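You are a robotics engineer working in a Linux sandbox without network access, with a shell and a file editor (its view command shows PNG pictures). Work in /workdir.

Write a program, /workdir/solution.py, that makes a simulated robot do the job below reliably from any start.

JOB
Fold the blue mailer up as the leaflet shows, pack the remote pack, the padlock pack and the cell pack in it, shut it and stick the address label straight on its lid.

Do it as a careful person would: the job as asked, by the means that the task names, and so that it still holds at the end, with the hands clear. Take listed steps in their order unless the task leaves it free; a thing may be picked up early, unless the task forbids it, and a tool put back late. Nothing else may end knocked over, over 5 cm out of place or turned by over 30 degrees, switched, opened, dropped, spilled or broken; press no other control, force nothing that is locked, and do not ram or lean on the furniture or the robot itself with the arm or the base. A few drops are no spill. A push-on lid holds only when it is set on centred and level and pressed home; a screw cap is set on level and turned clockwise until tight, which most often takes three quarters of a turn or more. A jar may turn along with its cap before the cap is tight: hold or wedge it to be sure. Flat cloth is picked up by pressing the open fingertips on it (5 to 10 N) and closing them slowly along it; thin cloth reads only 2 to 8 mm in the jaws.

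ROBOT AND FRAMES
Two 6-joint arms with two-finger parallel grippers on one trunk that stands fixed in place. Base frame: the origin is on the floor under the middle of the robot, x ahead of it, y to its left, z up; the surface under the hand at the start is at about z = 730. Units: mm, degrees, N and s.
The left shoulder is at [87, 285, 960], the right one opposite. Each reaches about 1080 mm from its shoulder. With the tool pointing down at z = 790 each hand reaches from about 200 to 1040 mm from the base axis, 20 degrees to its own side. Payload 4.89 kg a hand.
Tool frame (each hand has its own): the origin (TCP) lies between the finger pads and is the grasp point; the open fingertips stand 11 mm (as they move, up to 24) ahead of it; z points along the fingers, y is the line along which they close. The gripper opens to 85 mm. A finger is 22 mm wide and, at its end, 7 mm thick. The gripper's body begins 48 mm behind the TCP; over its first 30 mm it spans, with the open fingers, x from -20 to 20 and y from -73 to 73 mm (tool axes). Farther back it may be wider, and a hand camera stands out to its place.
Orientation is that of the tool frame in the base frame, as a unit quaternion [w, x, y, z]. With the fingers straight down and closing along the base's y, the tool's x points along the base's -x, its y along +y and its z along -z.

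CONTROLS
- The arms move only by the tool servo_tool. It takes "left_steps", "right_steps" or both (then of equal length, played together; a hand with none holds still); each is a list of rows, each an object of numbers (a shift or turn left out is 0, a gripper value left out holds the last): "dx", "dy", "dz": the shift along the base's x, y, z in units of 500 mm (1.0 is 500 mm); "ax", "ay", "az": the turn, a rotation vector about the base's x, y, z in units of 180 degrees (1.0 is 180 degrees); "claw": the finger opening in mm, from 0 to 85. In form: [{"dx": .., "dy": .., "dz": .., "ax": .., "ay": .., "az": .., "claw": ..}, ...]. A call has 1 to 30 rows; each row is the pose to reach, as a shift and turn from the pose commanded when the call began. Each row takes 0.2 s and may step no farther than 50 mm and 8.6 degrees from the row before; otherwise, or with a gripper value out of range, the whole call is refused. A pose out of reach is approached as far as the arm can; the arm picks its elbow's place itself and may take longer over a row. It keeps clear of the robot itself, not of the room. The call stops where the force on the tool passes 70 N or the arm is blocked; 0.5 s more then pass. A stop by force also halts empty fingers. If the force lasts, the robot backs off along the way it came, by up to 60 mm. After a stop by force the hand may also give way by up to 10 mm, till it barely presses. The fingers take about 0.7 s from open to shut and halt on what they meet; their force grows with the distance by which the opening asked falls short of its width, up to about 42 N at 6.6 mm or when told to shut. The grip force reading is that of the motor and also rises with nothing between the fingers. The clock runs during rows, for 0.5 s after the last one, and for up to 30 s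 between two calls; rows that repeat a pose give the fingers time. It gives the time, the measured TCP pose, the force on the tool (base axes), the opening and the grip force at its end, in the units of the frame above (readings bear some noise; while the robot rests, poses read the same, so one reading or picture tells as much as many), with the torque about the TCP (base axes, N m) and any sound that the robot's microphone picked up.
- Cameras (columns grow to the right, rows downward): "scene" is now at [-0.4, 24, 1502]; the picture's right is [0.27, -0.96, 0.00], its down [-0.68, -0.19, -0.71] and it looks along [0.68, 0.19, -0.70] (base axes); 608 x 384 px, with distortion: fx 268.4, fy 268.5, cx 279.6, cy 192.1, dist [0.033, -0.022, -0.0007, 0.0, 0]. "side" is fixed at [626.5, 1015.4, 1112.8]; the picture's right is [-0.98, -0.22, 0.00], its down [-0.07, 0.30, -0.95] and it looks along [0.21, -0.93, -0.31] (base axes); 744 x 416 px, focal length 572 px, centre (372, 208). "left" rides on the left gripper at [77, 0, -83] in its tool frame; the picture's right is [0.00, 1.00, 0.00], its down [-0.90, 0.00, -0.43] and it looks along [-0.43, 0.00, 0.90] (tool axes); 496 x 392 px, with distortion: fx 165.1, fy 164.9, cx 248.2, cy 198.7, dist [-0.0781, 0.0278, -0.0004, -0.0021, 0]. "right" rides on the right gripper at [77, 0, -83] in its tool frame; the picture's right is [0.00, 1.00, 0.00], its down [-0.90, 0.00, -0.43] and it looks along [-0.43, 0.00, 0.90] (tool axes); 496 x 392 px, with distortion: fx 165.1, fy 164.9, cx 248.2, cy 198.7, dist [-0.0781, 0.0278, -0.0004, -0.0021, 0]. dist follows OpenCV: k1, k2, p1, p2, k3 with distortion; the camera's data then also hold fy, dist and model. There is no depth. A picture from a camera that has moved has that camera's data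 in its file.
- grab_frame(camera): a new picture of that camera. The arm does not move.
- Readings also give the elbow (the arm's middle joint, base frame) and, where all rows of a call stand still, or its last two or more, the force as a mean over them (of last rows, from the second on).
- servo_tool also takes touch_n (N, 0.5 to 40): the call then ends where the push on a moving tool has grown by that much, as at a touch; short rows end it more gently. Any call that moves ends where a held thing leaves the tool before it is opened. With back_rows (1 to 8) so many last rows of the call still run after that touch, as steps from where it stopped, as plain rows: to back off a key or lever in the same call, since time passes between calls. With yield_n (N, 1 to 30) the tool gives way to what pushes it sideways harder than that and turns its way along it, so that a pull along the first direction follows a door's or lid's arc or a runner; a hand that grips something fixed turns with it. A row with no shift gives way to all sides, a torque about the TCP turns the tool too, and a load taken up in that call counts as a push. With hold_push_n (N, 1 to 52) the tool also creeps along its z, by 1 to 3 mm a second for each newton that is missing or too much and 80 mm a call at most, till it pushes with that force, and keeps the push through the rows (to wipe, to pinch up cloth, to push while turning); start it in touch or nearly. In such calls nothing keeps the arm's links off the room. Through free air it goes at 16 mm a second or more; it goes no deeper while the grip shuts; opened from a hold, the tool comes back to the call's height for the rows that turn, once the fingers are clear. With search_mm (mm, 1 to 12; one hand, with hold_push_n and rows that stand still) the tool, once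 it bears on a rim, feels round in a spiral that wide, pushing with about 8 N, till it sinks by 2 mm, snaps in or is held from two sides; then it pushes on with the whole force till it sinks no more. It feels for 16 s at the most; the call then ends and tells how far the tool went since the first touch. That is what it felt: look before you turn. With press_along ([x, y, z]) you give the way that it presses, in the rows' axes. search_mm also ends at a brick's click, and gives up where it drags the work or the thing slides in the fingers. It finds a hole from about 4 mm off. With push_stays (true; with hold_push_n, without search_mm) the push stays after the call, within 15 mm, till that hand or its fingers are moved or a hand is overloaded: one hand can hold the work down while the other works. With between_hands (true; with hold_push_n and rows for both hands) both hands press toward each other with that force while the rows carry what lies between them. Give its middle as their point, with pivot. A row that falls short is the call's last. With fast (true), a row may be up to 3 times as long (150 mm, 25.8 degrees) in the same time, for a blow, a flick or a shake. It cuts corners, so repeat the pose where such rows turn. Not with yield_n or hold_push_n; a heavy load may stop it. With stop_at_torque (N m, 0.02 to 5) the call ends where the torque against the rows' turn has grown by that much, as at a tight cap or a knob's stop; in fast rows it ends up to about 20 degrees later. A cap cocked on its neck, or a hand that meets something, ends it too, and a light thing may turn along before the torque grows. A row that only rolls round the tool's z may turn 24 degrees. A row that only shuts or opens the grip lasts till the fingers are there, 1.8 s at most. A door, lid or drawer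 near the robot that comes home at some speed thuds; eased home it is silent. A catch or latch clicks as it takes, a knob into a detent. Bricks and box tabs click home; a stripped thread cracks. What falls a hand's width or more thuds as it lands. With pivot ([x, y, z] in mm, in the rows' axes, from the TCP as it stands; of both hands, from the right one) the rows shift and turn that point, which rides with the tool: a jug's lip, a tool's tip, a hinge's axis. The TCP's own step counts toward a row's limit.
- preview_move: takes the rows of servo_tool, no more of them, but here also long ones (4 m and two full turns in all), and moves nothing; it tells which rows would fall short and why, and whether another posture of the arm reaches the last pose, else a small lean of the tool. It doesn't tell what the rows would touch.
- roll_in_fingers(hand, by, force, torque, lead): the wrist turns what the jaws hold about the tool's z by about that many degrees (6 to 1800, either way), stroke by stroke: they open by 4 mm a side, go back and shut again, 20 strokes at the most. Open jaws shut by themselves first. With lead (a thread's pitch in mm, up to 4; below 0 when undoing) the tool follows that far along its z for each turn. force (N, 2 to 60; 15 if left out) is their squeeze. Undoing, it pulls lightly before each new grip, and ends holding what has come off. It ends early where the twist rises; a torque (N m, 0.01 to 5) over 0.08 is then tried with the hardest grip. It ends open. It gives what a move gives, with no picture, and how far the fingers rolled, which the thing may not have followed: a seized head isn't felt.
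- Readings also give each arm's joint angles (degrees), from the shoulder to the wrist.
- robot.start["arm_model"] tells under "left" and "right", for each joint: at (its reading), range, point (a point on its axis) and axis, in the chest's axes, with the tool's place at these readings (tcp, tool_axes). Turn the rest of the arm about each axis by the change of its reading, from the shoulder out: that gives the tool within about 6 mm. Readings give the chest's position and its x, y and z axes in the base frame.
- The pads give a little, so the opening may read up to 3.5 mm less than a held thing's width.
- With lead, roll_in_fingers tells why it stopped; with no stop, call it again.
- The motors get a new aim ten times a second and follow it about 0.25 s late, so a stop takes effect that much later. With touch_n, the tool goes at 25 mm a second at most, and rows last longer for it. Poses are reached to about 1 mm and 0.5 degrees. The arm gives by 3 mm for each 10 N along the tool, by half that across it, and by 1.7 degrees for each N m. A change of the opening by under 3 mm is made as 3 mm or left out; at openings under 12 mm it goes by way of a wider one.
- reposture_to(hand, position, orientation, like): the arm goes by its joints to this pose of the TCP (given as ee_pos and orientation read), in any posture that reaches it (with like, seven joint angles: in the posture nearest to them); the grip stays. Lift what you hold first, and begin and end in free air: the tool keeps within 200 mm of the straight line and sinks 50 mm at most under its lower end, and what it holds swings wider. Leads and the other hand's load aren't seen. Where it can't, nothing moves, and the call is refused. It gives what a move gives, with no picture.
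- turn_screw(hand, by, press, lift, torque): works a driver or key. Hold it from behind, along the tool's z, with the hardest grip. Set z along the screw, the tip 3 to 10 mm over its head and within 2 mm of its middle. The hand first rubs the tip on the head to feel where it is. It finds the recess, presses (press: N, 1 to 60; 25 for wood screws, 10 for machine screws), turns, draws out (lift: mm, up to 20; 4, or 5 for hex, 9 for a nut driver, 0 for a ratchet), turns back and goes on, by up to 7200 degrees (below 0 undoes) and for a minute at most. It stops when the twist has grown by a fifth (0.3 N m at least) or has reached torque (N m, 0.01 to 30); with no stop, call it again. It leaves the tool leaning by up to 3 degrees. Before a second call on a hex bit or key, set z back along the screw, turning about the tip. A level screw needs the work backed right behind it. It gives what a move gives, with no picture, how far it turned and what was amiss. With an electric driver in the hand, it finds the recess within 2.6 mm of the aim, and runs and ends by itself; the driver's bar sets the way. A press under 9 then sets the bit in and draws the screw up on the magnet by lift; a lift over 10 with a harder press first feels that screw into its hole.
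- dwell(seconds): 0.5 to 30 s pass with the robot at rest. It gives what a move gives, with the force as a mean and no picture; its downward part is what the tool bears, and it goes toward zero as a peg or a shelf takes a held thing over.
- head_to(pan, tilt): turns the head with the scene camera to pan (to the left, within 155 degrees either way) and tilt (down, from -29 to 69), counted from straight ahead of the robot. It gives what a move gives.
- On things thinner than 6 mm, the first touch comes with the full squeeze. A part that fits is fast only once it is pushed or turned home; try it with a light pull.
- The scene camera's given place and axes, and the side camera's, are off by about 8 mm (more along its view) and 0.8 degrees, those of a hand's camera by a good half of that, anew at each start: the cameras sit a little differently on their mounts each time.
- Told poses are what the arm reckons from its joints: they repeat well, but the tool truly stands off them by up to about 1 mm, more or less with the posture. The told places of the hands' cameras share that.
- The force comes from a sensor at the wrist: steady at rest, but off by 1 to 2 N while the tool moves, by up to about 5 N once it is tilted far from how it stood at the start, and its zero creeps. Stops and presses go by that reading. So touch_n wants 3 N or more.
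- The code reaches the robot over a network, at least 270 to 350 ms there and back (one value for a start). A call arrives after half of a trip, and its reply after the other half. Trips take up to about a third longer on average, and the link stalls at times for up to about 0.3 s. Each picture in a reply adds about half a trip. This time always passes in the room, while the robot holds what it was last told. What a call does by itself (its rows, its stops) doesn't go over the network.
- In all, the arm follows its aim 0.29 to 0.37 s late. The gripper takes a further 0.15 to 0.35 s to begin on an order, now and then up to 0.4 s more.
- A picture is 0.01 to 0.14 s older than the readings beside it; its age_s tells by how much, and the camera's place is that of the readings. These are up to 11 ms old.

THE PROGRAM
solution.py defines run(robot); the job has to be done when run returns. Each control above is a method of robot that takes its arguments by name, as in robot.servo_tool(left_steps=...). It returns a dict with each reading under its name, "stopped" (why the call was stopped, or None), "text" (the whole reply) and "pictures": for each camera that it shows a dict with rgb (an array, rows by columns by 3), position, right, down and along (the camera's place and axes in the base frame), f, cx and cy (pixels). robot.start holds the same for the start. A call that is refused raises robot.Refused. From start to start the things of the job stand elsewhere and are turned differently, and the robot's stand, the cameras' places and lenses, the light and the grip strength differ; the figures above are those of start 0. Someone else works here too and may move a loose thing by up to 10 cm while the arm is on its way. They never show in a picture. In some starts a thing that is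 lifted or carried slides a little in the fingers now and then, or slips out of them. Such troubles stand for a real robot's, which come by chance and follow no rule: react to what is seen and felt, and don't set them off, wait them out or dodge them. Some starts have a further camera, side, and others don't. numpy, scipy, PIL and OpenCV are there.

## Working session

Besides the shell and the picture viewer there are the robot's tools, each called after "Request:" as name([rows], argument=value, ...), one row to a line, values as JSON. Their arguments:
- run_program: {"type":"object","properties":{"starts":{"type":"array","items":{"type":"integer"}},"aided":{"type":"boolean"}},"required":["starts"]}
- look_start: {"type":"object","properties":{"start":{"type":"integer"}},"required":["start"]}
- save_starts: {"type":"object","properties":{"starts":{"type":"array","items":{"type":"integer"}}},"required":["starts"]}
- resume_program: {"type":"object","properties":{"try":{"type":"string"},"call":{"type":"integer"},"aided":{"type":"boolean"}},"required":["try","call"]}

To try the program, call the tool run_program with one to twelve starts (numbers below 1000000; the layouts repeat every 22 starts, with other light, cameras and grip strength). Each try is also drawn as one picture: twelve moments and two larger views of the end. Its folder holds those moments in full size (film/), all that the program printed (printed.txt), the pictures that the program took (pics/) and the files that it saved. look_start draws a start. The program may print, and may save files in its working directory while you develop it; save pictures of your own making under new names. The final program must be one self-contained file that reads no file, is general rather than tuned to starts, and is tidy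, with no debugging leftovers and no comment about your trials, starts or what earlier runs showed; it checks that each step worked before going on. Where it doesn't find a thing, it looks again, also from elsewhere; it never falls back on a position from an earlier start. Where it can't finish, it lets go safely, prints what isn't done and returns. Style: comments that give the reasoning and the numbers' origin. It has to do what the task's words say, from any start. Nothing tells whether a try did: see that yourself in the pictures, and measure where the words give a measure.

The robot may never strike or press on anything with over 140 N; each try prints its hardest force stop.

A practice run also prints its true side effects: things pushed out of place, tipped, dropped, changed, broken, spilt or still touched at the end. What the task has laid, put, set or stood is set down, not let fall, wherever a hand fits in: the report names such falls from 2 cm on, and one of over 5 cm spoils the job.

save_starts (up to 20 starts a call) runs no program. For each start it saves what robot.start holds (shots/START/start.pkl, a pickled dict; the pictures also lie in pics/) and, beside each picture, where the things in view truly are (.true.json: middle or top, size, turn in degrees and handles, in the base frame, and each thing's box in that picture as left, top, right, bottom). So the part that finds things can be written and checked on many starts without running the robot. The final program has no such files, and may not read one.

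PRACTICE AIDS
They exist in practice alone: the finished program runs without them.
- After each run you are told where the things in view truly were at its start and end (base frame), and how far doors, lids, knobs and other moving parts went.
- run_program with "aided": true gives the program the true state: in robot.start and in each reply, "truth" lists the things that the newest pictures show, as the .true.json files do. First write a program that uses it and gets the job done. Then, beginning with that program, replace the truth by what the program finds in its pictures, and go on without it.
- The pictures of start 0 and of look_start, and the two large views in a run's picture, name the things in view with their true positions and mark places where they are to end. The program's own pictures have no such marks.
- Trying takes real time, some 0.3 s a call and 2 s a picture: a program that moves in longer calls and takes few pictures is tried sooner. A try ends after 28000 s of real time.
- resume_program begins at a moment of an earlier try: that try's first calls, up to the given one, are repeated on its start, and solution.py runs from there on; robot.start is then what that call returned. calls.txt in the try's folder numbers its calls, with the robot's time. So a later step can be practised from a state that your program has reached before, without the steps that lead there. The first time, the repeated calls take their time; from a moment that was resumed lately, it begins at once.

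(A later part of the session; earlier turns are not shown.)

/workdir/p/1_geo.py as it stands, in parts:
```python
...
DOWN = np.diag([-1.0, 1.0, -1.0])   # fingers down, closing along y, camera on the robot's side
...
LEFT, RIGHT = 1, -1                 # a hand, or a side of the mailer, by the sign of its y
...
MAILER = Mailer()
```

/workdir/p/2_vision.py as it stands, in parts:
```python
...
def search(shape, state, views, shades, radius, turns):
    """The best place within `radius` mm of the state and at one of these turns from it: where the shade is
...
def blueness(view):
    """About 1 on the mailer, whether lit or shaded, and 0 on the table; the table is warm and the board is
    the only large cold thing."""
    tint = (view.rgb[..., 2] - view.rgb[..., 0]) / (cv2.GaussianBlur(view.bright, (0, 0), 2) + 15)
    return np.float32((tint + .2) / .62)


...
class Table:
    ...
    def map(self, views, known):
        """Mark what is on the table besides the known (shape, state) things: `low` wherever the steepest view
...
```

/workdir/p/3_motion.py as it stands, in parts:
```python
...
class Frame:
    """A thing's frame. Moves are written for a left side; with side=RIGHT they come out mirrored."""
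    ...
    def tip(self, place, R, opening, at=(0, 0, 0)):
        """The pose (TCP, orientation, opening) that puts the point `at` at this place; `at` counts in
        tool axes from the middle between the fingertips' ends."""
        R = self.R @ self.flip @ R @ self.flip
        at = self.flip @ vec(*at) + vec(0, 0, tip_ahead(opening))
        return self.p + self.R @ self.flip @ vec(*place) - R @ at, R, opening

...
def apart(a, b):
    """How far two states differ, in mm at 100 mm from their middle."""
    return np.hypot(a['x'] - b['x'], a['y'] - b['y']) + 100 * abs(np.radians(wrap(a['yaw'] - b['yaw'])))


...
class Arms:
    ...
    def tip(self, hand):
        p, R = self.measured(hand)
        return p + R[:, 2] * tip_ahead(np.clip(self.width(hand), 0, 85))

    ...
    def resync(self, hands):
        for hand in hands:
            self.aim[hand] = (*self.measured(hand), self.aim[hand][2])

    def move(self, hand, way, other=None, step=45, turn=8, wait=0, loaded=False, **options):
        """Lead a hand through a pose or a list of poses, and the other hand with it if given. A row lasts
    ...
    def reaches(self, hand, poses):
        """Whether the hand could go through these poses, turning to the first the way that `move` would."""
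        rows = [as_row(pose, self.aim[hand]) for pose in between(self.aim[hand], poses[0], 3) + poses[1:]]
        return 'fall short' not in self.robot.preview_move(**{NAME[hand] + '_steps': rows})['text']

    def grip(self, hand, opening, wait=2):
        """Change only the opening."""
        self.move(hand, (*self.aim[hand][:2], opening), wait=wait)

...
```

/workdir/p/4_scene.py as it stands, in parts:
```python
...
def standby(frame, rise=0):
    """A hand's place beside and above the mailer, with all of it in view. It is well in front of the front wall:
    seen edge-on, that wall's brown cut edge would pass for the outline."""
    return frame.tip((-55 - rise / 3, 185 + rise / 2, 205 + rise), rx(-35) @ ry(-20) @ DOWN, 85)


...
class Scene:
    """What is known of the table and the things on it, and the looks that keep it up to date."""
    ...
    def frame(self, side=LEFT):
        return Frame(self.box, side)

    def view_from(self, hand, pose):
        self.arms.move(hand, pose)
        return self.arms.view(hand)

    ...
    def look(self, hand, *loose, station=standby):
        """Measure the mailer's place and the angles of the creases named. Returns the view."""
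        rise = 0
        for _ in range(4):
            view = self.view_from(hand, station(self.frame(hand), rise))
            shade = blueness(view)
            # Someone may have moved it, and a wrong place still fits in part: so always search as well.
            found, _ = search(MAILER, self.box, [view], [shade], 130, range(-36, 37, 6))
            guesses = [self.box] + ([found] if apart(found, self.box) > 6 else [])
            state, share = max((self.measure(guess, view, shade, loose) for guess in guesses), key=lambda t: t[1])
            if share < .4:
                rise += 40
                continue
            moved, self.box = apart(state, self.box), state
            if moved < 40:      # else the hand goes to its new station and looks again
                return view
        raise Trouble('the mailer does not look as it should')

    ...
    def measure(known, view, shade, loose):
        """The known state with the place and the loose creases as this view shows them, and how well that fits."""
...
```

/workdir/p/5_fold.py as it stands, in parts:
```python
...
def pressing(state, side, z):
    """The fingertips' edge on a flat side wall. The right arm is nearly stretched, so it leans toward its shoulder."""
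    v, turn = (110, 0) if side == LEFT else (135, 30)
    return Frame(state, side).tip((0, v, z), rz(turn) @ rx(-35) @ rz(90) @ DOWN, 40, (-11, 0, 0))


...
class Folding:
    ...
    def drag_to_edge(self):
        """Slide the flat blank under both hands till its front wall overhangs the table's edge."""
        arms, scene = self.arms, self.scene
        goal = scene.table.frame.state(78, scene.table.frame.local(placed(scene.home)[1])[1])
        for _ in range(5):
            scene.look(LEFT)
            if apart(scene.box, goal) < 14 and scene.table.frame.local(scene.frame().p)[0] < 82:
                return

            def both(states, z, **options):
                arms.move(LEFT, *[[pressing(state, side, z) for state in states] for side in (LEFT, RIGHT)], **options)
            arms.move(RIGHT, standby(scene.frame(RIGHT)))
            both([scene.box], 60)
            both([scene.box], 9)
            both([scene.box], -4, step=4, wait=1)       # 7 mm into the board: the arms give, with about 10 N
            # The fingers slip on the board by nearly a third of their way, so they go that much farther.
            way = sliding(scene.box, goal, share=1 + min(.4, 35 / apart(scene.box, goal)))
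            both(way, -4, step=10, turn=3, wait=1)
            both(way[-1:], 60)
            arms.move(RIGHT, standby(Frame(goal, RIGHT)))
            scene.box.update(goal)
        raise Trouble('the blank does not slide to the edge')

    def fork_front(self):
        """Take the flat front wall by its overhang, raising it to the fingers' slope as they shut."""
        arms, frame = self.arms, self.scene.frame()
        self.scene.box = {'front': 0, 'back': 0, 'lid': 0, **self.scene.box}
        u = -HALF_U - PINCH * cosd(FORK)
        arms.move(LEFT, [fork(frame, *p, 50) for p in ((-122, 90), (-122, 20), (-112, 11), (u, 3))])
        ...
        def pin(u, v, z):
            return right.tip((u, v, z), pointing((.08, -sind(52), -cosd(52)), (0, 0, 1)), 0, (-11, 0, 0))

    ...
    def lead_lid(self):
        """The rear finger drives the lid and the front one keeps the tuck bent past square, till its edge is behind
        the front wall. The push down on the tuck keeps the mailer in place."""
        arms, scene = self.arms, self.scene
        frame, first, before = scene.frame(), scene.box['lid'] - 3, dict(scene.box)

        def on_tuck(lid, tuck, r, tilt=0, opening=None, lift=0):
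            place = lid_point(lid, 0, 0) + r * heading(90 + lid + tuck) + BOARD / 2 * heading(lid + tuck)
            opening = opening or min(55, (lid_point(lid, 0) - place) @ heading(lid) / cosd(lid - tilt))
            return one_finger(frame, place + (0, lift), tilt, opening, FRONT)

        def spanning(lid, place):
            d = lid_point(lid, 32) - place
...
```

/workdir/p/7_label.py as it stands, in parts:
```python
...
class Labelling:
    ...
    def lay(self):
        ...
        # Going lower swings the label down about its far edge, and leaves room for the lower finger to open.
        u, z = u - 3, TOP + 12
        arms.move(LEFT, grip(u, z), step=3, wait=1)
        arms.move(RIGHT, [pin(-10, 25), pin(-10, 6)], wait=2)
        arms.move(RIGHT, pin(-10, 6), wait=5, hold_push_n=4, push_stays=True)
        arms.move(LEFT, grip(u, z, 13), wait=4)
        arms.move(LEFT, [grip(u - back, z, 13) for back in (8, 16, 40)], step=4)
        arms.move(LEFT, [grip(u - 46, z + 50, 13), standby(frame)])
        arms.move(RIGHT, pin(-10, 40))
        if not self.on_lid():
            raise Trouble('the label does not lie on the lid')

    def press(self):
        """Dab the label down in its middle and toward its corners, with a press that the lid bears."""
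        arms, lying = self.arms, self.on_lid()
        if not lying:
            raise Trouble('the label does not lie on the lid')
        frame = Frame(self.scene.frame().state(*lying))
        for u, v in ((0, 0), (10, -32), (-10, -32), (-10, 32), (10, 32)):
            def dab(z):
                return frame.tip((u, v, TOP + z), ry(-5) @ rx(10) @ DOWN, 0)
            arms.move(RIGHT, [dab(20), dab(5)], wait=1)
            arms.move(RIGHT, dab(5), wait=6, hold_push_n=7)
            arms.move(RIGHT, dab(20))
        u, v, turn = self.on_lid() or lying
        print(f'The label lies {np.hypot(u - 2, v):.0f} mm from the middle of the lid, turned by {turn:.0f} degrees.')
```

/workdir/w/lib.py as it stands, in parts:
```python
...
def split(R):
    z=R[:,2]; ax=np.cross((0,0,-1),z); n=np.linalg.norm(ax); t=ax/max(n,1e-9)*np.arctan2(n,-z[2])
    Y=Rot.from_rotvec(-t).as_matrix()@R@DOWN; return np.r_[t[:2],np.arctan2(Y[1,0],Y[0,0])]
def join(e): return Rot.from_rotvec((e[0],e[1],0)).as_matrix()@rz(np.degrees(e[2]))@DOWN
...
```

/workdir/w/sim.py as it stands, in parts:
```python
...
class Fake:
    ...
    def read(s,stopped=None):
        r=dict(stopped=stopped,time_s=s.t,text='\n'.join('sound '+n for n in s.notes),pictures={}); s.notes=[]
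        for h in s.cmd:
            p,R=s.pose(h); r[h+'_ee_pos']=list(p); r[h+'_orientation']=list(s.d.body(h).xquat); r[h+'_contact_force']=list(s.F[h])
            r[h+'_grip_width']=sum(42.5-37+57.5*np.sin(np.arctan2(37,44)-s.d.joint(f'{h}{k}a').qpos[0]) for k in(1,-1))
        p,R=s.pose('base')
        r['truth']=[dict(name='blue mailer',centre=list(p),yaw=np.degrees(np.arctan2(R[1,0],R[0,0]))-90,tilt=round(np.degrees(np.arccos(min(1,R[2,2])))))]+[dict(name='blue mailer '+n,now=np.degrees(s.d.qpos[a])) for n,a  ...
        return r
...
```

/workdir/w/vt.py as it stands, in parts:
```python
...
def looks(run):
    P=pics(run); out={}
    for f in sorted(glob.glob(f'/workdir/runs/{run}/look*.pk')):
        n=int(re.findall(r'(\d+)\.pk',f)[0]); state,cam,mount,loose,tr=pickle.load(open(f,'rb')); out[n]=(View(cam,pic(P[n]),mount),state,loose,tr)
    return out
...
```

```bash
cd /workdir; cat > w/ed.py <<'E'
def sub(f,a,b,n=1):
    s=open(f).read(); assert s.count(a)>=1,(f,a); assert n!=1 or s.count(a)==1,(f,a,s.count(a)); open(f,'w').write(s.replace(a,b))
G,V,M,S,F,P,L,R=('p/'+n+'.py' for n in '1_geo 2_vision 3_motion 4_scene 5_fold 6_pack 7_label 8_run'.split())
E
python - <<'E'
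exec(open('w/ed.py').read())
sub(S,'''        rise = 0
        for _ in range(4):
            view = self.view_from(hand, station(self.frame(hand), rise))
            shade = blueness(view)
            # Someone may have moved it, and a wrong place still fits in part: so always search as well.
            found, _ = search(MAILER, self.box, [view], [shade], 130, range(-36, 37, 6))
''','''        rise = 0
        for _ in range(5):
            view = self.view_from(hand, station(self.frame(hand), rise))
            shade = blueness(view)
            # Someone may have moved it, and a wrong place still fits in part: so always search as well.
            found, _ = search(MAILER, self.box, [view], [shade], 130 + rise, range(-36, 37, 6))
''')
sub(S,"                rise += 40\n","                rise = min(rise + 40, 120)\n")
sub(F,'''
            def both(states, z, **options):
                arms.move(LEFT, *[[pressing(state, side, z) for state in states] for side in (LEFT, RIGHT)], **options)
            arms.move(RIGHT, standby(scene.frame(RIGHT)))
            both([scene.box], 60)
            both([scene.box], 9)
            both([scene.box], -4, step=4, wait=1)       # 7 mm into the board: the arms give, with about 10 N
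''','''            arms.move(RIGHT, standby(Frame(goal, RIGHT)))
            hands = [LEFT] + [RIGHT] * arms.reaches(RIGHT, [pressing(scene.box, RIGHT, z) for z in (60, -4)])

            def press(states, z, **options):
                arms.move(LEFT, *[[pressing(state, side, z) for state in states] for side in hands], **options)
            press([scene.box], 60)
            press([scene.box], 9)
            press([scene.box], -4, step=4, wait=1)      # 7 mm into the board: the arms give, with about 10 N
''')
sub(F,'''            both(way, -4, step=10, turn=3, wait=1)
            both(way[-1:], 60)
''','''            press(way, -4, step=10, turn=3, wait=1)
            press(way[-1:], 60)
''')
sub(M,'''    def grip(self, hand''','''    def lift_off(self, hand, pose):
        """End a press. The arm gave under it, so only in free air does it show where the robot aims the hand."""
        self.move(hand, pose, wait=2)
        self.resync([hand])

    def grip(self, hand''')
sub(L,"        arms.move(RIGHT, pin(-10, 40))\n","        arms.lift_off(RIGHT, pin(-10, 40))\n")
sub(L,'''            arms.move(RIGHT, [dab(20), dab(5)], wait=1)
''','''            arms.move(RIGHT, dab(20), wait=3)
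            arms.move(RIGHT, dab(5), step=8)
''')
sub(L,"            arms.move(RIGHT, dab(20))\n","            arms.lift_off(RIGHT, dab(20))\n")
E
cat > w/t12.py <<'E'
exec(open('/workdir/w/vt.py').read())
from multiprocessing import Pool
def one(r):
    out=[r]
    for n,(v,st,loose,tr) in sorted(looks(r).items()):
        if st.get('lid',0)==-22 and ('wing',-1) in st and not loose and apart(st,tr)<20:
            st[('wing',1)]=st[('wing',-1)]=86
            g,sh=Scene.measure(st,v,blueness(v),('lid',)); out.append(f"{n} {sh:.2f} lid {g['lid']:.1f}/{tr['lid']:.1f} ({g['x']-tr['x']:.1f},{g['y']-tr['y']:.1f},{g['yaw']-tr['yaw']:.1f})")
    return ' | '.join(out)
with Pool(2) as p: print('\n'.join(p.map(one,sys.argv[1:])))
E
python w/t12.py 036_start{2,3,4,5,6,8,10,13,14,15}
```

```text
036_start2 | 344 0.91 lid -20.8/-23.1 (1.9,-1.3,0.8)
036_start3 | 376 0.87 lid -18.9/-23.3 (2.7,-2.5,0.4)
036_start4 | 422 0.85 lid -20.6/-22.7 (1.0,-1.7,0.4)
036_start5 | 395 0.75 lid -21.4/-23.2 (2.6,-2.4,0.2)
036_start6 | 354 0.94 lid -20.3/-23.1 (-0.1,-0.5,-0.3)
036_start8 | 323 0.91 lid -21.8/-23.4 (1.4,-1.0,-0.4)
036_start10 | 379 0.87 lid -21.4/-22.8 (1.8,-2.4,0.5)
036_start13 | 457 0.87 lid -20.4/-22.8 (1.1,-0.2,0.5)
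036_start14 | 383 0.83 lid -19.0/-23.3 (0.8,-1.1,0.6)
036_start15 | 391 0.89 lid -19.7/-22.7 (1.7,-1.4,0.2)
```

```bash
cd /workdir; sed -i "s/scene.box\['lid'\] - 3, dict/scene.box['lid'] - 5, dict/" p/5_fold.py; cat > w/x.py <<'E'
RESUME=('/workdir/runs/036_start3/state11.pk',11); CALL=413
def CUSTOM(scene,folding,packing,labelling):
    a=scene.arms; f=scene.frame()
    a.move(RIGHT,standby(scene.frame(RIGHT)))
    a.move(LEFT,[f.tip((80,0,z),DOWN,0) for z in (150,20)])
    a.move(LEFT,f.tip((-60,0,20),DOWN,0),step=10,wait=8)
    a.move(LEFT,f.tip((-100,0,200),DOWN,0),wait=8)
    a.view(LEFT)
E
w/build dev "$(cat w/x.py)"; sed -n 411,415p runs/036_start3/calls.txt | cut -c1-100
```

```text
411 796.2 s servo_tool
412 799.7 s servo_tool
413 800.0 s grab_frame
414 801.8 s servo_tool
415 802.2 s grab_frame
```

Request:
resume_program(try="036_start3", call=413, aided=true)

```text
start 3: the program ran to its end; ended at 815 s after 5 calls; force stops 0; side effects: none; picture: runs/037_start3/film.png
truly, at the start (base frame, mm): blue mailer middle [752.0, 160.0, 731.0], turned -103.0 degrees; remote pack middle [691.0, -87.0, 739.0], turned -99.0 degrees; blue mailer inside top [756.0, 160.0, 733.0], turned -103.0 degrees; padlock pack middle [924.0, -86.0, 738.0], turned 93.0 degrees; cell pack middle [839.0, -70.0, 738.0], turned 85.0 degrees; address label middle [914.0, 462.0, 806.0], turned -98.0 degrees; blue mailer left front ear middle [698.0, 288.0, 731.0], turned to -0.0 degrees (shut 90.0, open 0.0); green lead middle [727.0, -170.0, 734.0]; black lead middle [726.0, -275.0, 734.0]; blue mailer left inner wall middle [796.0, 349.0, 731.0], turned to -0.0 degrees (shut 90.0, open 0.0); blue mailer left wall top middle [788.0, 316.0, 731.0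], turned to -0.0 degrees (shut 90.0, open 0.0); blue mailer left outer wall middle [780.0, 282.0, 731.0], turned to -0.0 degrees (shut 90.0, open 0.0); blue mailer front wall middle [672.0, 179.0, 731.0], turned to 0.0 degrees (shut 90.0, open 0.0); white lead middle [726.0, -380.0, 734.0]; blue mailer right inner wall middle [709.0, -28.0, 731.0], turned to -0.0 degrees (shut 90.0, open 0.0); green plug middle [828.0, -196.0, 737.0], turned -90.0 degrees
truly, at the end (base frame, mm): blue mailer middle [556.0, 201.0, 78.0], turned -66.0 degrees; remote pack middle [550.0, 250.0, 12.0], turned -68.0 degrees; blue mailer inside top [553.0, 200.0, 75.0], turned -66.0 degrees; padlock pack middle [613.0, 160.0, 12.0], turned 113.0 degrees; cell pack middle [555.0, 206.0, 11.0], turned 111.0 degrees; address label middle [574.0, 210.0, 0.0], turned -65.0 degrees; green lead middle [727.0, -170.0, 734.0]; green plug middle [828.0, -144.0, 737.0], turned -90.0 degrees; green plug middle [828.0, -196.0, 737.0], turned -90.0 degrees; black lead middle [726.0, -275.0, 734.0]; black plug middle [818.0, -249.0, 737.0], turned -90.0 degrees; black plug middle [818.0, -301.0, 737.0], turned -90.0 degrees
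truly, parts that move: blue mailer left front ear turns from 90 (shut) to 0 (open) degrees: -0 at the start, -0 to 171.6 on the way, 89.4 at the end; blue mailer left inner wall turns from 90 (shut) to 0 (open) degrees: -0 at the start, -0 to 104.2 on the way, 86.7 at the end; blue mailer left wall top turns from 90 (shut) to 0 (open) degrees: -0 at the start, -0 to 99.1 on the way, 92.7 at the end; blue mailer left outer wall turns from 90 (shut) to 0 (open) degrees: -0 at the start, -0 to 90.4 on the way, 89.6 at the end; blue mailer front wall turns from 90 (shut) to 0 (open) degrees: 0 at the start, 0 to 96.4 on the way, 89.3 at the end; blue mailer right inner wall turns from 90 (shut) to 0 (open) degrees: -0 at the start, -0 to 109.5 on the way, 92.6 at the end; blue mailer left back ear turns from 90 (shut) to 0 (open) degrees: 0 at the start, -12.1 to 172 on the way, 89.5 at the end; blue mailer back wall turns from 90 (shut) to 0 (open) degrees: -0 at the start, -0 to 148.5 on the way, 91.1 at the end
The mailer is folded, packed, shut and labelled.
```

```bash
cd /workdir; w/build dev
```

```text
(no output)
```

Request:
run_program(starts=[22,23,24,28,29,31,32,33,34,37,38,39], aided=true)

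```text
start 22: the program ran to its end; ended at 930 s after 488 calls; force stops 0; side effects: none; picture: runs/038_start22/film.png
truly, at the start (base frame, mm): blue mailer middle [742.0, 211.0, 731.0], turned -62.0 degrees; remote pack middle [671.0, 32.0, 739.0], turned 67.0 degrees; blue mailer inside top [745.0, 213.0, 733.0], turned -62.0 degrees; padlock pack middle [775.0, -34.0, 738.0], turned 85.0 degrees; cell pack middle [976.0, 58.0, 738.0], turned -58.0 degrees; address label middle [851.0, 463.0, 806.0], turned -62.0 degrees; green lead middle [727.0, -120.0, 734.0]; black lead middle [727.0, -225.0, 734.0]; blue mailer left front ear middle [617.0, 273.0, 731.0], turned to -0.0 degrees (shut 90.0, open 0.0); white lead middle [726.0, -330.0, 734.0]; blue mailer left inner wall middle [651.0, 382.0, 731.0], turned to -0.0 degrees (shut 90.0, open 0.0); blue mailer left wall top middle [667.0, 352.0, 731.0], turned to -0.0 degrees (shut 90.0, open 0.0); green plug middle [828.0, -146.0, 737.0], turned -90.0 degrees; black plug middle [818.0, -199.0, 737.0], turned -90.0 degrees; green plug middle [828.0, -94.0, 737.0], turned -90.0 degrees; blue mailer left outer wall middle [684.0, 322.0, 731.0], turned to -0.0 degrees (shut 90.0, open 0.0)
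truly, at the end (base frame, mm): blue mailer middle [684.0, 216.0, 731.0], turned -90.0 degrees; remote pack middle [692.0, 267.0, 742.0], turned 87.0 degrees; blue mailer inside top [688.0, 216.0, 733.0], turned -90.0 degrees; padlock pack middle [693.0, 162.0, 741.0], turned 93.0 degrees; cell pack middle [690.0, 211.0, 741.0], turned -90.0 degrees; address label middle [687.0, 216.0, 794.0], turned -91.0 degrees; blue mailer left wall top middle [684.0, 306.0, 794.0], turned to 92.4 degrees (shut 90.0, open 0.0); blue mailer left front ear middle [655.0, 306.0, 762.0], turned to 89.4 degrees (shut 90.0, open 0.0); blue mailer left outer wall middle [684.0, 310.0, 763.0], turned to 89.6 degrees (shut 90.0, open 0.0); blue mailer left lid wing middle [686.0, 297.0, 769.0], turned to 93.4 degrees (shut 90.0, open 0.0); blue mailer left inner wall middle [684.0, 303.0, 764.0], turned to 86.9 degrees (shut 90.0, open 0.0); blue mailer left back ear middle [713.0, 306.0, 761.0], turned to 89.5 degrees (shut 90.0, open 0.0); label feeder middle [823.0, 448.0, 767.0], turned -61.0 degrees; white lead middle [726.0, -330.0, 734.0]; blue mailer lid middle [685.0, 216.0, 792.0], turned to 91.5 degrees (shut 90.0, open 0.0); blue mailer front wall middle [632.0, 216.0, 763.0], turned to 89.3 degrees (shut 90.0, open 0.0)
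truly, parts that move: blue mailer left front ear turns from 90 (shut) to 0 (open) degrees: -0 at the start, -0 to 171.5 on the way, 89.4 at the end; blue mailer left inner wall turns from 90 (shut) to 0 (open) degrees: -0 at the start, -0 to 109.4 on the way, 86.9 at the end; blue mailer left wall top turns from 90 (shut) to 0 (open) degrees: -0 at the start, -0 to 99.3 on the way, 92.4 at the end; blue mailer left outer wall turns from 90 (shut) to 0 (open) degrees: -0 at the start, -0 to 90.4 on the way, 89.6 at the end; blue mailer front wall turns from 90 (shut) to 0 (open) degrees: 0 at the start, 0 to 95.4 on the way, 89.3 at the end; blue mailer right outer wall turns from 90 (shut) to 0 (open) degrees: -0 at the start, -1.7 to 90.4 on the way, 89.6 at the end; blue mailer right back ear turns from 90 (shut) to 0 (open) degrees: 0 at the start, -27.6 to 171.5 on the way, 89.5 at the end; blue mailer right wall top turns from 90 (shut) to 0 (open) degrees: -0 at the start, -0 to 98.4 on the way, 88.6 at the end
Could not clear the work place: the fingers came down on something beside the remote pack.
Could not lay the label on the lid: something slipped out of the left hand.
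Could not lay the label on the lid: something slipped out of the left hand.
The label lies 2 mm from the middle of the lid, turned by -1 degrees.
The mailer is folded, packed, shut and labelled.

start 23: the program ran to its end; ended at 859 s after 444 calls; force stops 0; side effects: none; picture: runs/038_start23/film.png
truly, at the start (base frame, mm): blue mailer middle [754.0, 283.0, 731.0], turned -104.0 degrees; remote pack middle [760.0, -53.0, 739.0], turned 91.0 degrees; blue mailer inside top [758.0, 282.0, 733.0], turned -104.0 degrees; padlock pack middle [923.0, 15.0, 738.0], turned -31.0 degrees; cell pack middle [1010.0, 44.0, 738.0], turned 101.0 degrees; address label middle [970.0, 467.0, 806.0], turned -76.0 degrees; black lead middle [777.0, -225.0, 734.0]; green lead middle [777.0, -120.0, 734.0]; black plug middle [868.0, -199.0, 737.0], turned -90.0 degrees; white lead middle [776.0, -330.0, 734.0]; green plug middle [878.0, -146.0, 737.0], turned -90.0 degrees; blue mailer left front ear middle [701.0, 412.0, 731.0], turned to -0.0 degrees (shut 90.0, open 0.0); black plug middle [868.0, -251.0, 737.0], turned -90.0 degrees; green plug middle [878.0, -94.0, 737.0], turned -90.0 degrees; white plug middle [867.0, -304.0, 737.0], turned -90.0 degrees; blue mailer front wall middle [674.0, 302.0, 731.0], turned to 0.0 degrees (shut 90.0, open 0.0)
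truly, at the end (base frame, mm): blue mailer middle [719.0, 219.0, 731.0], turned -89.0 degrees; remote pack middle [726.0, 271.0, 742.0], turned 88.0 degrees; blue mailer inside top [723.0, 219.0, 733.0], turned -89.0 degrees; padlock pack middle [729.0, 163.0, 741.0], turned -86.0 degrees; cell pack middle [726.0, 214.0, 741.0], turned 92.0 degrees; address label middle [722.0, 222.0, 794.0], turned -90.0 degrees; blue mailer left wall top middle [717.0, 309.0, 794.0], turned to 91.6 degrees (shut 90.0, open 0.0); blue mailer left front ear middle [688.0, 309.0, 762.0], turned to 89.4 degrees (shut 90.0, open 0.0); blue mailer left outer wall middle [717.0, 313.0, 763.0], turned to 89.6 degrees (shut 90.0, open 0.0); blue mailer left lid wing middle [719.0, 300.0, 769.0], turned to 93.2 degrees (shut 90.0, open 0.0); blue mailer left inner wall middle [717.0, 306.0, 764.0], turned to 87.8 degrees (shut 90.0, open 0.0); blue mailer left back ear middle [745.0, 310.0, 761.0], turned to 89.5 degrees (shut 90.0, open 0.0); blue mailer lid middle [720.0, 219.0, 792.0], turned to 91.5 degrees (shut 90.0, open 0.0); white lead middle [776.0, -330.0, 734.0]; blue mailer front wall middle [668.0, 218.0, 763.0], turned to 89.3 degrees (shut 90.0, open 0.0); blue mailer tuck flap middle [671.0, 218.0, 762.0], turned to 88.1 degrees (shut 90.0, open 0.0)
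truly, parts that move: blue mailer left front ear turns from 90 (shut) to 0 (open) degrees: -0 at the start, -0 to 172 on the way, 89.4 at the end; blue mailer front wall turns from 90 (shut) to 0 (open) degrees: 0 at the start, 0 to 94.9 on the way, 89.3 at the end; blue mailer left outer wall turns from 90 (shut) to 0 (open) degrees: -0 at the start, -0 to 90.4 on the way, 89.6 at the end; blue mailer left wall top turns from 90 (shut) to 0 (open) degrees: -0 at the start, -0 to 99 on the way, 91.6 at the end; blue mailer left inner wall turns from 90 (shut) to 0 (open) degrees: -0 at the start, -0 to 109.7 on the way, 87.8 at the end; blue mailer right front ear turns from 90 (shut) to 0 (open) degrees: -0 at the start, -0 to 172 on the way, 89.4 at the end; blue mailer left back ear turns from 90 (shut) to 0 (open) degrees: 0 at the start, -13.1 to 172 on the way, 89.5 at the end; blue mailer back wall turns from 90 (shut) to 0 (open) degrees: -0 at the start, -0 to 148.9 on the way, 91.2 at the end
The label lies 3 mm from the middle of the lid, turned by -1 degrees.
The mailer is folded, packed, shut and labelled.

start 24: the program ran to its end; ended at 934 s after 451 calls; force stops 0; side effects: none; picture: runs/038_start24/film.png
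truly, at the start (base frame, mm): blue mailer middle [773.0, 171.0, 731.0], turned -91.0 degrees; remote pack middle [723.0, -89.0, 739.0], turned -84.0 degrees; blue mailer inside top [777.0, 171.0, 733.0], turned -91.0 degrees; padlock pack middle [910.0, -1.0, 738.0], turned 45.0 degrees; cell pack middle [658.0, 10.0, 738.0], turned -90.0 degrees; address label middle [926.0, 446.0, 806.0], turned -72.0 degrees; green lead middle [727.0, -170.0, 734.0]; black lead middle [726.0, -275.0, 734.0]; green plug middle [828.0, -196.0, 737.0], turned -90.0 degrees; green plug middle [828.0, -144.0, 737.0], turned -90.0 degrees; black plug middle [818.0, -249.0, 737.0], turned -90.0 degrees; blue mailer left front ear middle [694.0, 285.0, 731.0], turned to -0.0 degrees (shut 90.0, open 0.0); black plug middle [818.0, -301.0, 737.0], turned -90.0 degrees; blue mailer right inner wall middle [769.0, -23.0, 731.0], turned to -0.0 degrees (shut 90.0, open 0.0); white lead middle [726.0, -380.0, 734.0]; blue mailer left wall top middle [776.0, 331.0, 731.0], turned to -0.0 degrees (shut 90.0, open 0.0)
truly, at the end (base frame, mm): blue mailer middle [682.0, 216.0, 731.0], turned -90.0 degrees; remote pack middle [688.0, 264.0, 742.0], turned -90.0 degrees; blue mailer inside top [686.0, 216.0, 733.0], turned -90.0 degrees; padlock pack middle [689.0, 163.0, 741.0], turned -87.0 degrees; cell pack middle [687.0, 212.0, 741.0], turned -89.0 degrees; address label middle [884.0, 435.0, 806.0], turned -73.0 degrees; blue mailer left wall top middle [682.0, 306.0, 794.0], turned to 91.8 degrees (shut 90.0, open 0.0); blue mailer left front ear middle [652.0, 306.0, 762.0], turned to 89.4 degrees (shut 90.0, open 0.0); blue mailer left outer wall middle [682.0, 310.0, 763.0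], turned to 89.6 degrees (shut 90.0, open 0.0); blue mailer left lid wing middle [683.0, 297.0, 769.0], turned to 93.8 degrees (shut 90.0, open 0.0); blue mailer left inner wall middle [682.0, 303.0, 764.0], turned to 87.5 degrees (shut 90.0, open 0.0); blue mailer left back ear middle [710.0, 306.0, 761.0], turned to 89.5 degrees (shut 90.0, open 0.0); white lead middle [726.0, -380.0, 734.0]; blue mailer lid middle [682.0, 216.0, 792.0], turned to 91.4 degrees (shut 90.0, open 0.0); black lead middle [726.0, -275.0, 734.0]; blue mailer front wall middle [630.0, 216.0, 763.0], turned to 89.2 degrees (shut 90.0, open 0.0)
truly, parts that move: blue mailer left front ear turns from 90 (shut) to 0 (open) degrees: -0 at the start, -0 to 172 on the way, 89.4 at the end; blue mailer right inner wall turns from 90 (shut) to 0 (open) degrees: -0 at the start, -0 to 109.4 on the way, 92.8 at the end; blue mailer left wall top turns from 90 (shut) to 0 (open) degrees: -0 at the start, -0 to 98.5 on the way, 91.8 at the end; blue mailer left outer wall turns from 90 (shut) to 0 (open) degrees: -0 at the start, -0 to 90.4 on the way, 89.6 at the end; blue mailer left inner wall turns from 90 (shut) to 0 (open) degrees: -0 at the start, -0 to 106.3 on the way, 87.5 at the end; blue mailer front wall turns from 90 (shut) to 0 (open) degrees: 0 at the start, 0 to 94.6 on the way, 89.2 at the end; blue mailer left back ear turns from 90 (shut) to 0 (open) degrees: 0 at the start, -14.5 to 172 on the way, 89.5 at the end; blue mailer back wall turns from 90 (shut) to 0 (open) degrees: -0 at the start, -0 to 149.5 on the way, 91.2 at the end
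Could not pack the cell pack: the cell pack is not in the right hand.
Could not lay the label on the lid: something slipped out of the left hand.
Could not lay the label on the lid: something slipped out of the left hand.
Could not lay the label on the lid: something slipped out of the left hand.
Could not lay the label on the lid: something slipped out of the left hand.
Could not lay the label on the lid: something slipped out of the left hand.
Not done: lay the label on the lid; press the label down

start 28: the program ran to its end; ended at 938 s after 458 calls; force stops 0; side effects: none; picture: runs/038_start28/film.png
truly, at the start (base frame, mm): blue mailer middle [719.0, 258.0, 731.0], turned -72.0 degrees; remote pack middle [674.0, -10.0, 739.0], turned 82.0 degrees; blue mailer inside top [722.0, 259.0, 733.0], turned -72.0 degrees; padlock pack middle [832.0, -5.0, 738.0], turned 17.0 degrees; cell pack middle [907.0, 72.0, 738.0], turned -165.0 degrees; address label middle [929.0, 530.0, 806.0], turned -122.0 degrees; blue mailer left front ear middle [606.0, 340.0, 731.0], turned to -0.0 degrees (shut 90.0, open 0.0); blue mailer left wall top middle [670.0, 410.0, 731.0], turned to -0.0 degrees (shut 90.0, open 0.0); blue mailer left inner wall middle [659.0, 443.0, 731.0], turned to -0.0 degrees (shut 90.0, open 0.0); blue mailer left outer wall middle [680.0, 377.0, 731.0], turned to -0.0 degrees (shut 90.0, open 0.0); blue mailer front wall middle [640.0, 233.0, 731.0], turned to 0.0 degrees (shut 90.0, open 0.0); blue mailer left back ear middle [762.0, 390.0, 731.0], turned to 0.0 degrees (shut 90.0, open 0.0); green lead middle [727.0, -120.0, 734.0]; black lead middle [727.0, -225.0, 734.0]; blue mailer back wall middle [798.0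, 284.0, 731.0], turned to -0.0 degrees (shut 90.0, open 0.0); blue mailer right front ear middle [675.0, 126.0, 731.0], turned to -0.0 degrees (shut 90.0, open 0.0)
truly, at the end (base frame, mm): blue mailer middle [686.0, 217.0, 731.0], turned -90.0 degrees; remote pack middle [692.0, 267.0, 742.0], turned 89.0 degrees; blue mailer inside top [690.0, 217.0, 733.0], turned -90.0 degrees; padlock pack middle [693.0, 163.0, 741.0], turned 95.0 degrees; cell pack middle [690.0, 213.0, 741.0], turned 90.0 degrees; address label middle [830.0, 420.0, 806.0], turned -58.0 degrees; blue mailer left wall top middle [685.0, 307.0, 794.0], turned to 92.6 degrees (shut 90.0, open 0.0); blue mailer left front ear middle [656.0, 307.0, 762.0], turned to 89.4 degrees (shut 90.0, open 0.0); blue mailer left outer wall middle [685.0, 310.0, 763.0], turned to 89.6 degrees (shut 90.0, open 0.0); blue mailer left lid wing middle [687.0, 299.0, 770.0], turned to 90.7 degrees (shut 90.0, open 0.0); blue mailer left inner wall middle [685.0, 303.0, 764.0], turned to 86.8 degrees (shut 90.0, open 0.0); blue mailer left back ear middle [714.0, 307.0, 761.0], turned to 89.5 degrees (shut 90.0, open 0.0); white lead middle [726.0, -330.0, 734.0]; blue mailer lid middle [686.0, 217.0, 793.0], turned to 90.9 degrees (shut 90.0, open 0.0); label feeder middle [881.0, 453.0, 767.0], turned -58.0 degrees; blue mailer front wall middle [634.0, 217.0, 763.0], turned to 89.2 degrees (shut 90.0, open 0.0)
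truly, parts that move: blue mailer left front ear turns from 90 (shut) to 0 (open) degrees: -0 at the start, -0 to 172 on the way, 89.4 at the end; blue mailer left wall top turns from 90 (shut) to 0 (open) degrees: -0 at the start, -0 to 99 on the way, 92.6 at the end; blue mailer left inner wall turns from 90 (shut) to 0 (open) degrees: -0 at the start, -0 to 109.5 on the way, 86.8 at the end; blue mailer left outer wall turns from 90 (shut) to 0 (open) degrees: -0 at the start, -0 to 90.4 on the way, 89.6 at the end; blue mailer front wall turns from 90 (shut) to 0 (open) degrees: 0 at the start, 0 to 95.3 on the way, 89.2 at the end; blue mailer left back ear turns from 90 (shut) to 0 (open) degrees: 0 at the start, -12.2 to 172 on the way, 89.5 at the end; blue mailer back wall turns from 90 (shut) to 0 (open) degrees: -0 at the start, -0 to 148.5 on the way, 91.2 at the end; blue mailer right front ear turns from 90 (shut) to 0 (open) degrees: -0 at the start, -0 to 172 on the way, 89.4 at the end
Could not lay the label on the lid: something slipped out of the left hand.
Could not lay the label on the lid: a pose was out of reach.
Could not lay the label on the lid: a pose was out of reach.
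Could not lay the label on the lid: a pose was out of reach.
Could not lay the label on the lid: a pose was out of reach.
Not done: lay the label on the lid; press the label down

start 29: the program ran to its end; ended at 1035 s after 496 calls; force stops 0; side effects: none; picture: runs/038_start29/film.png
truly, at the start (base frame, mm): blue mailer middle [721.0, 291.0, 731.0], turned -92.0 degrees; remote pack middle [668.0, -15.0, 739.0], turned -164.0 degrees; blue mailer inside top [725.0, 291.0, 733.0], turned -92.0 degrees; padlock pack middle [784.0, -17.0, 738.0], turned 52.0 degrees; cell pack middle [911.0, 76.0, 738.0], turned -170.0 degrees; address label middle [931.0, 506.0, 806.0], turned -110.0 degrees; green lead middle [727.0, -120.0, 734.0]; blue mailer left front ear middle [643.0, 407.0, 731.0], turned to -0.0 degrees (shut 90.0, open 0.0); blue mailer right inner wall middle [713.0, 97.0, 731.0], turned to -0.0 degrees (shut 90.0, open 0.0); blue mailer front wall middle [638.0, 294.0, 731.0], turned to 0.0 degrees (shut 90.0, open 0.0); black lead middle [727.0, -225.0, 734.0]; blue mailer right wall top middle [714.0, 131.0, 731.0], turned to -0.0 degrees (shut 90.0, open 0.0); blue mailer right front ear middle [635.0, 182.0, 731.0], turned to -0.0 degrees (shut 90.0, open 0.0); green plug middle [828.0, -94.0, 737.0], turned -90.0 degrees; blue mailer left outer wall middle [725.0, 416.0, 731.0], turned to -0.0 degrees (shut 90.0, open 0.0); blue mailer right outer wall middle [716.0, 166.0, 731.0], turned to -0.0 degrees (shut 90.0, open 0.0)
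truly, at the end (base frame, mm): blue mailer middle [686.0, 217.0, 731.0], turned -90.0 degrees; remote pack middle [693.0, 265.0, 742.0], turned -91.0 degrees; blue mailer inside top [690.0, 217.0, 733.0], turned -90.0 degrees; padlock pack middle [692.0, 164.0, 741.0], turned 92.0 degrees; cell pack middle [692.0, 213.0, 741.0], turned -91.0 degrees; address label middle [767.0, 561.0, 806.0], turned -110.0 degrees; blue mailer left wall top middle [686.0, 307.0, 794.0], turned to 91.1 degrees (shut 90.0, open 0.0); blue mailer left front ear middle [657.0, 307.0, 762.0], turned to 89.4 degrees (shut 90.0, open 0.0); blue mailer left outer wall middle [686.0, 310.0, 763.0], turned to 89.6 degrees (shut 90.0, open 0.0); blue mailer left lid wing middle [688.0, 298.0, 769.0], turned to 91.4 degrees (shut 90.0, open 0.0); blue mailer left inner wall middle [686.0, 303.0, 764.0], turned to 88.2 degrees (shut 90.0, open 0.0); blue mailer left back ear middle [714.0, 307.0, 761.0], turned to 89.5 degrees (shut 90.0, open 0.0); label feeder middle [824.0, 540.0, 767.0], turned -110.0 degrees; white lead middle [726.0, -330.0, 734.0]; blue mailer lid middle [686.0, 217.0, 792.0], turned to 91.5 degrees (shut 90.0, open 0.0); blue mailer front wall middle [634.0, 217.0, 763.0], turned to 89.2 degrees (shut 90.0, open 0.0)
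truly, parts that move: blue mailer left front ear turns from 90 (shut) to 0 (open) degrees: -0 at the start, -0 to 171 on the way, 89.4 at the end; blue mailer right inner wall turns from 90 (shut) to 0 (open) degrees: -0 at the start, -0 to 99.5 on the way, 89.6 at the end; blue mailer front wall turns from 90 (shut) to 0 (open) degrees: 0 at the start, 0 to 95.5 on the way, 89.2 at the end; blue mailer right wall top turns from 90 (shut) to 0 (open) degrees: -0 at the start, -0 to 99 on the way, 89.8 at the end; blue mailer right front ear turns from 90 (shut) to 0 (open) degrees: -0 at the start, -0 to 172 on the way, 89.4 at the end; blue mailer left outer wall turns from 90 (shut) to 0 (open) degrees: -0 at the start, -0 to 90.4 on the way, 89.6 at the end; blue mailer right outer wall turns from 90 (shut) to 0 (open) degrees: -0 at the start, -1 to 90.4 on the way, 89.6 at the end; blue mailer left wall top turns from 90 (shut) to 0 (open) degrees: -0 at the start, -0 to 99.2 on the way, 91.1 at the end
Could not lay the label on the lid: something slipped out of the left hand.
Could not lay the label on the lid: the label does not show in the left hand.
Could not lay the label on the lid: the label does not show in the left hand.
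Could not lay the label on the lid: the label does not show in the left hand.
Could not lay the label on the lid: something slipped out of the left hand.
Not done: lay the label on the lid; press the label down

start 31: the program ran to its end; ended at 988 s after 555 calls; force stops 0; side effects: none; picture: runs/038_start31/film.png
truly, at the start (base frame, mm): blue mailer middle [778.0, 244.0, 731.0], turned -82.0 degrees; remote pack middle [716.0, -25.0, 739.0], turned 165.0 degrees; blue mailer inside top [782.0, 245.0, 733.0], turned -82.0 degrees; padlock pack middle [904.0, 3.0, 738.0], turned 1.0 degrees; cell pack middle [974.0, -17.0, 738.0], turned 75.0 degrees; address label middle [873.0, 482.0, 806.0], turned -89.0 degrees; blue mailer left front ear middle [682.0, 345.0, 731.0], turned to -0.0 degrees (shut 90.0, open 0.0); blue mailer left outer wall middle [761.0, 368.0, 731.0], turned to -0.0 degrees (shut 90.0, open 0.0); blue mailer left wall top middle [757.0, 403.0, 731.0], turned to -0.0 degrees (shut 90.0, open 0.0); blue mailer left inner wall middle [752.0, 436.0, 731.0], turned to -0.0 degrees (shut 90.0, open 0.0); green lead middle [777.0, -120.0, 734.0]; blue mailer front wall middle [696.0, 233.0, 731.0], turned to 0.0 degrees (shut 90.0, open 0.0); black lead middle [777.0, -225.0, 734.0]; blue mailer left back ear middle [844.0, 366.0, 731.0], turned to 0.0 degrees (shut 90.0, open 0.0); green plug middle [878.0, -146.0, 737.0], turned -90.0 degrees; green plug middle [878.0, -94.0, 737.0], turned -90.0 degrees
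truly, at the end (base frame, mm): blue mailer middle [719.0, 216.0, 731.0], turned -88.0 degrees; remote pack middle [723.0, 265.0, 742.0], turned 91.0 degrees; blue mailer inside top [723.0, 216.0, 733.0], turned -88.0 degrees; padlock pack middle [727.0, 163.0, 741.0], turned -85.0 degrees; cell pack middle [724.0, 212.0, 741.0], turned 92.0 degrees; address label middle [724.0, 216.0, 794.0], turned -92.0 degrees; blue mailer left wall top middle [716.0, 307.0, 794.0], turned to 93.5 degrees (shut 90.0, open 0.0); blue mailer left front ear middle [686.0, 305.0, 762.0], turned to 89.4 degrees (shut 90.0, open 0.0); blue mailer left outer wall middle [716.0, 310.0, 763.0], turned to 89.6 degrees (shut 90.0, open 0.0); blue mailer left lid wing middle [717.0, 298.0, 769.0], turned to 91.0 degrees (shut 90.0, open 0.0); blue mailer left inner wall middle [716.0, 303.0, 763.0], turned to 85.8 degrees (shut 90.0, open 0.0); blue mailer left back ear middle [744.0, 307.0, 761.0], turned to 89.5 degrees (shut 90.0, open 0.0); blue mailer lid middle [719.0, 216.0, 792.0], turned to 91.5 degrees (shut 90.0, open 0.0); white lead middle [776.0, -330.0, 734.0]; blue mailer front wall middle [667.0, 215.0, 763.0], turned to 89.3 degrees (shut 90.0, open 0.0); blue mailer tuck flap middle [670.0, 215.0, 762.0], turned to 88.1 degrees (shut 90.0, open 0.0)
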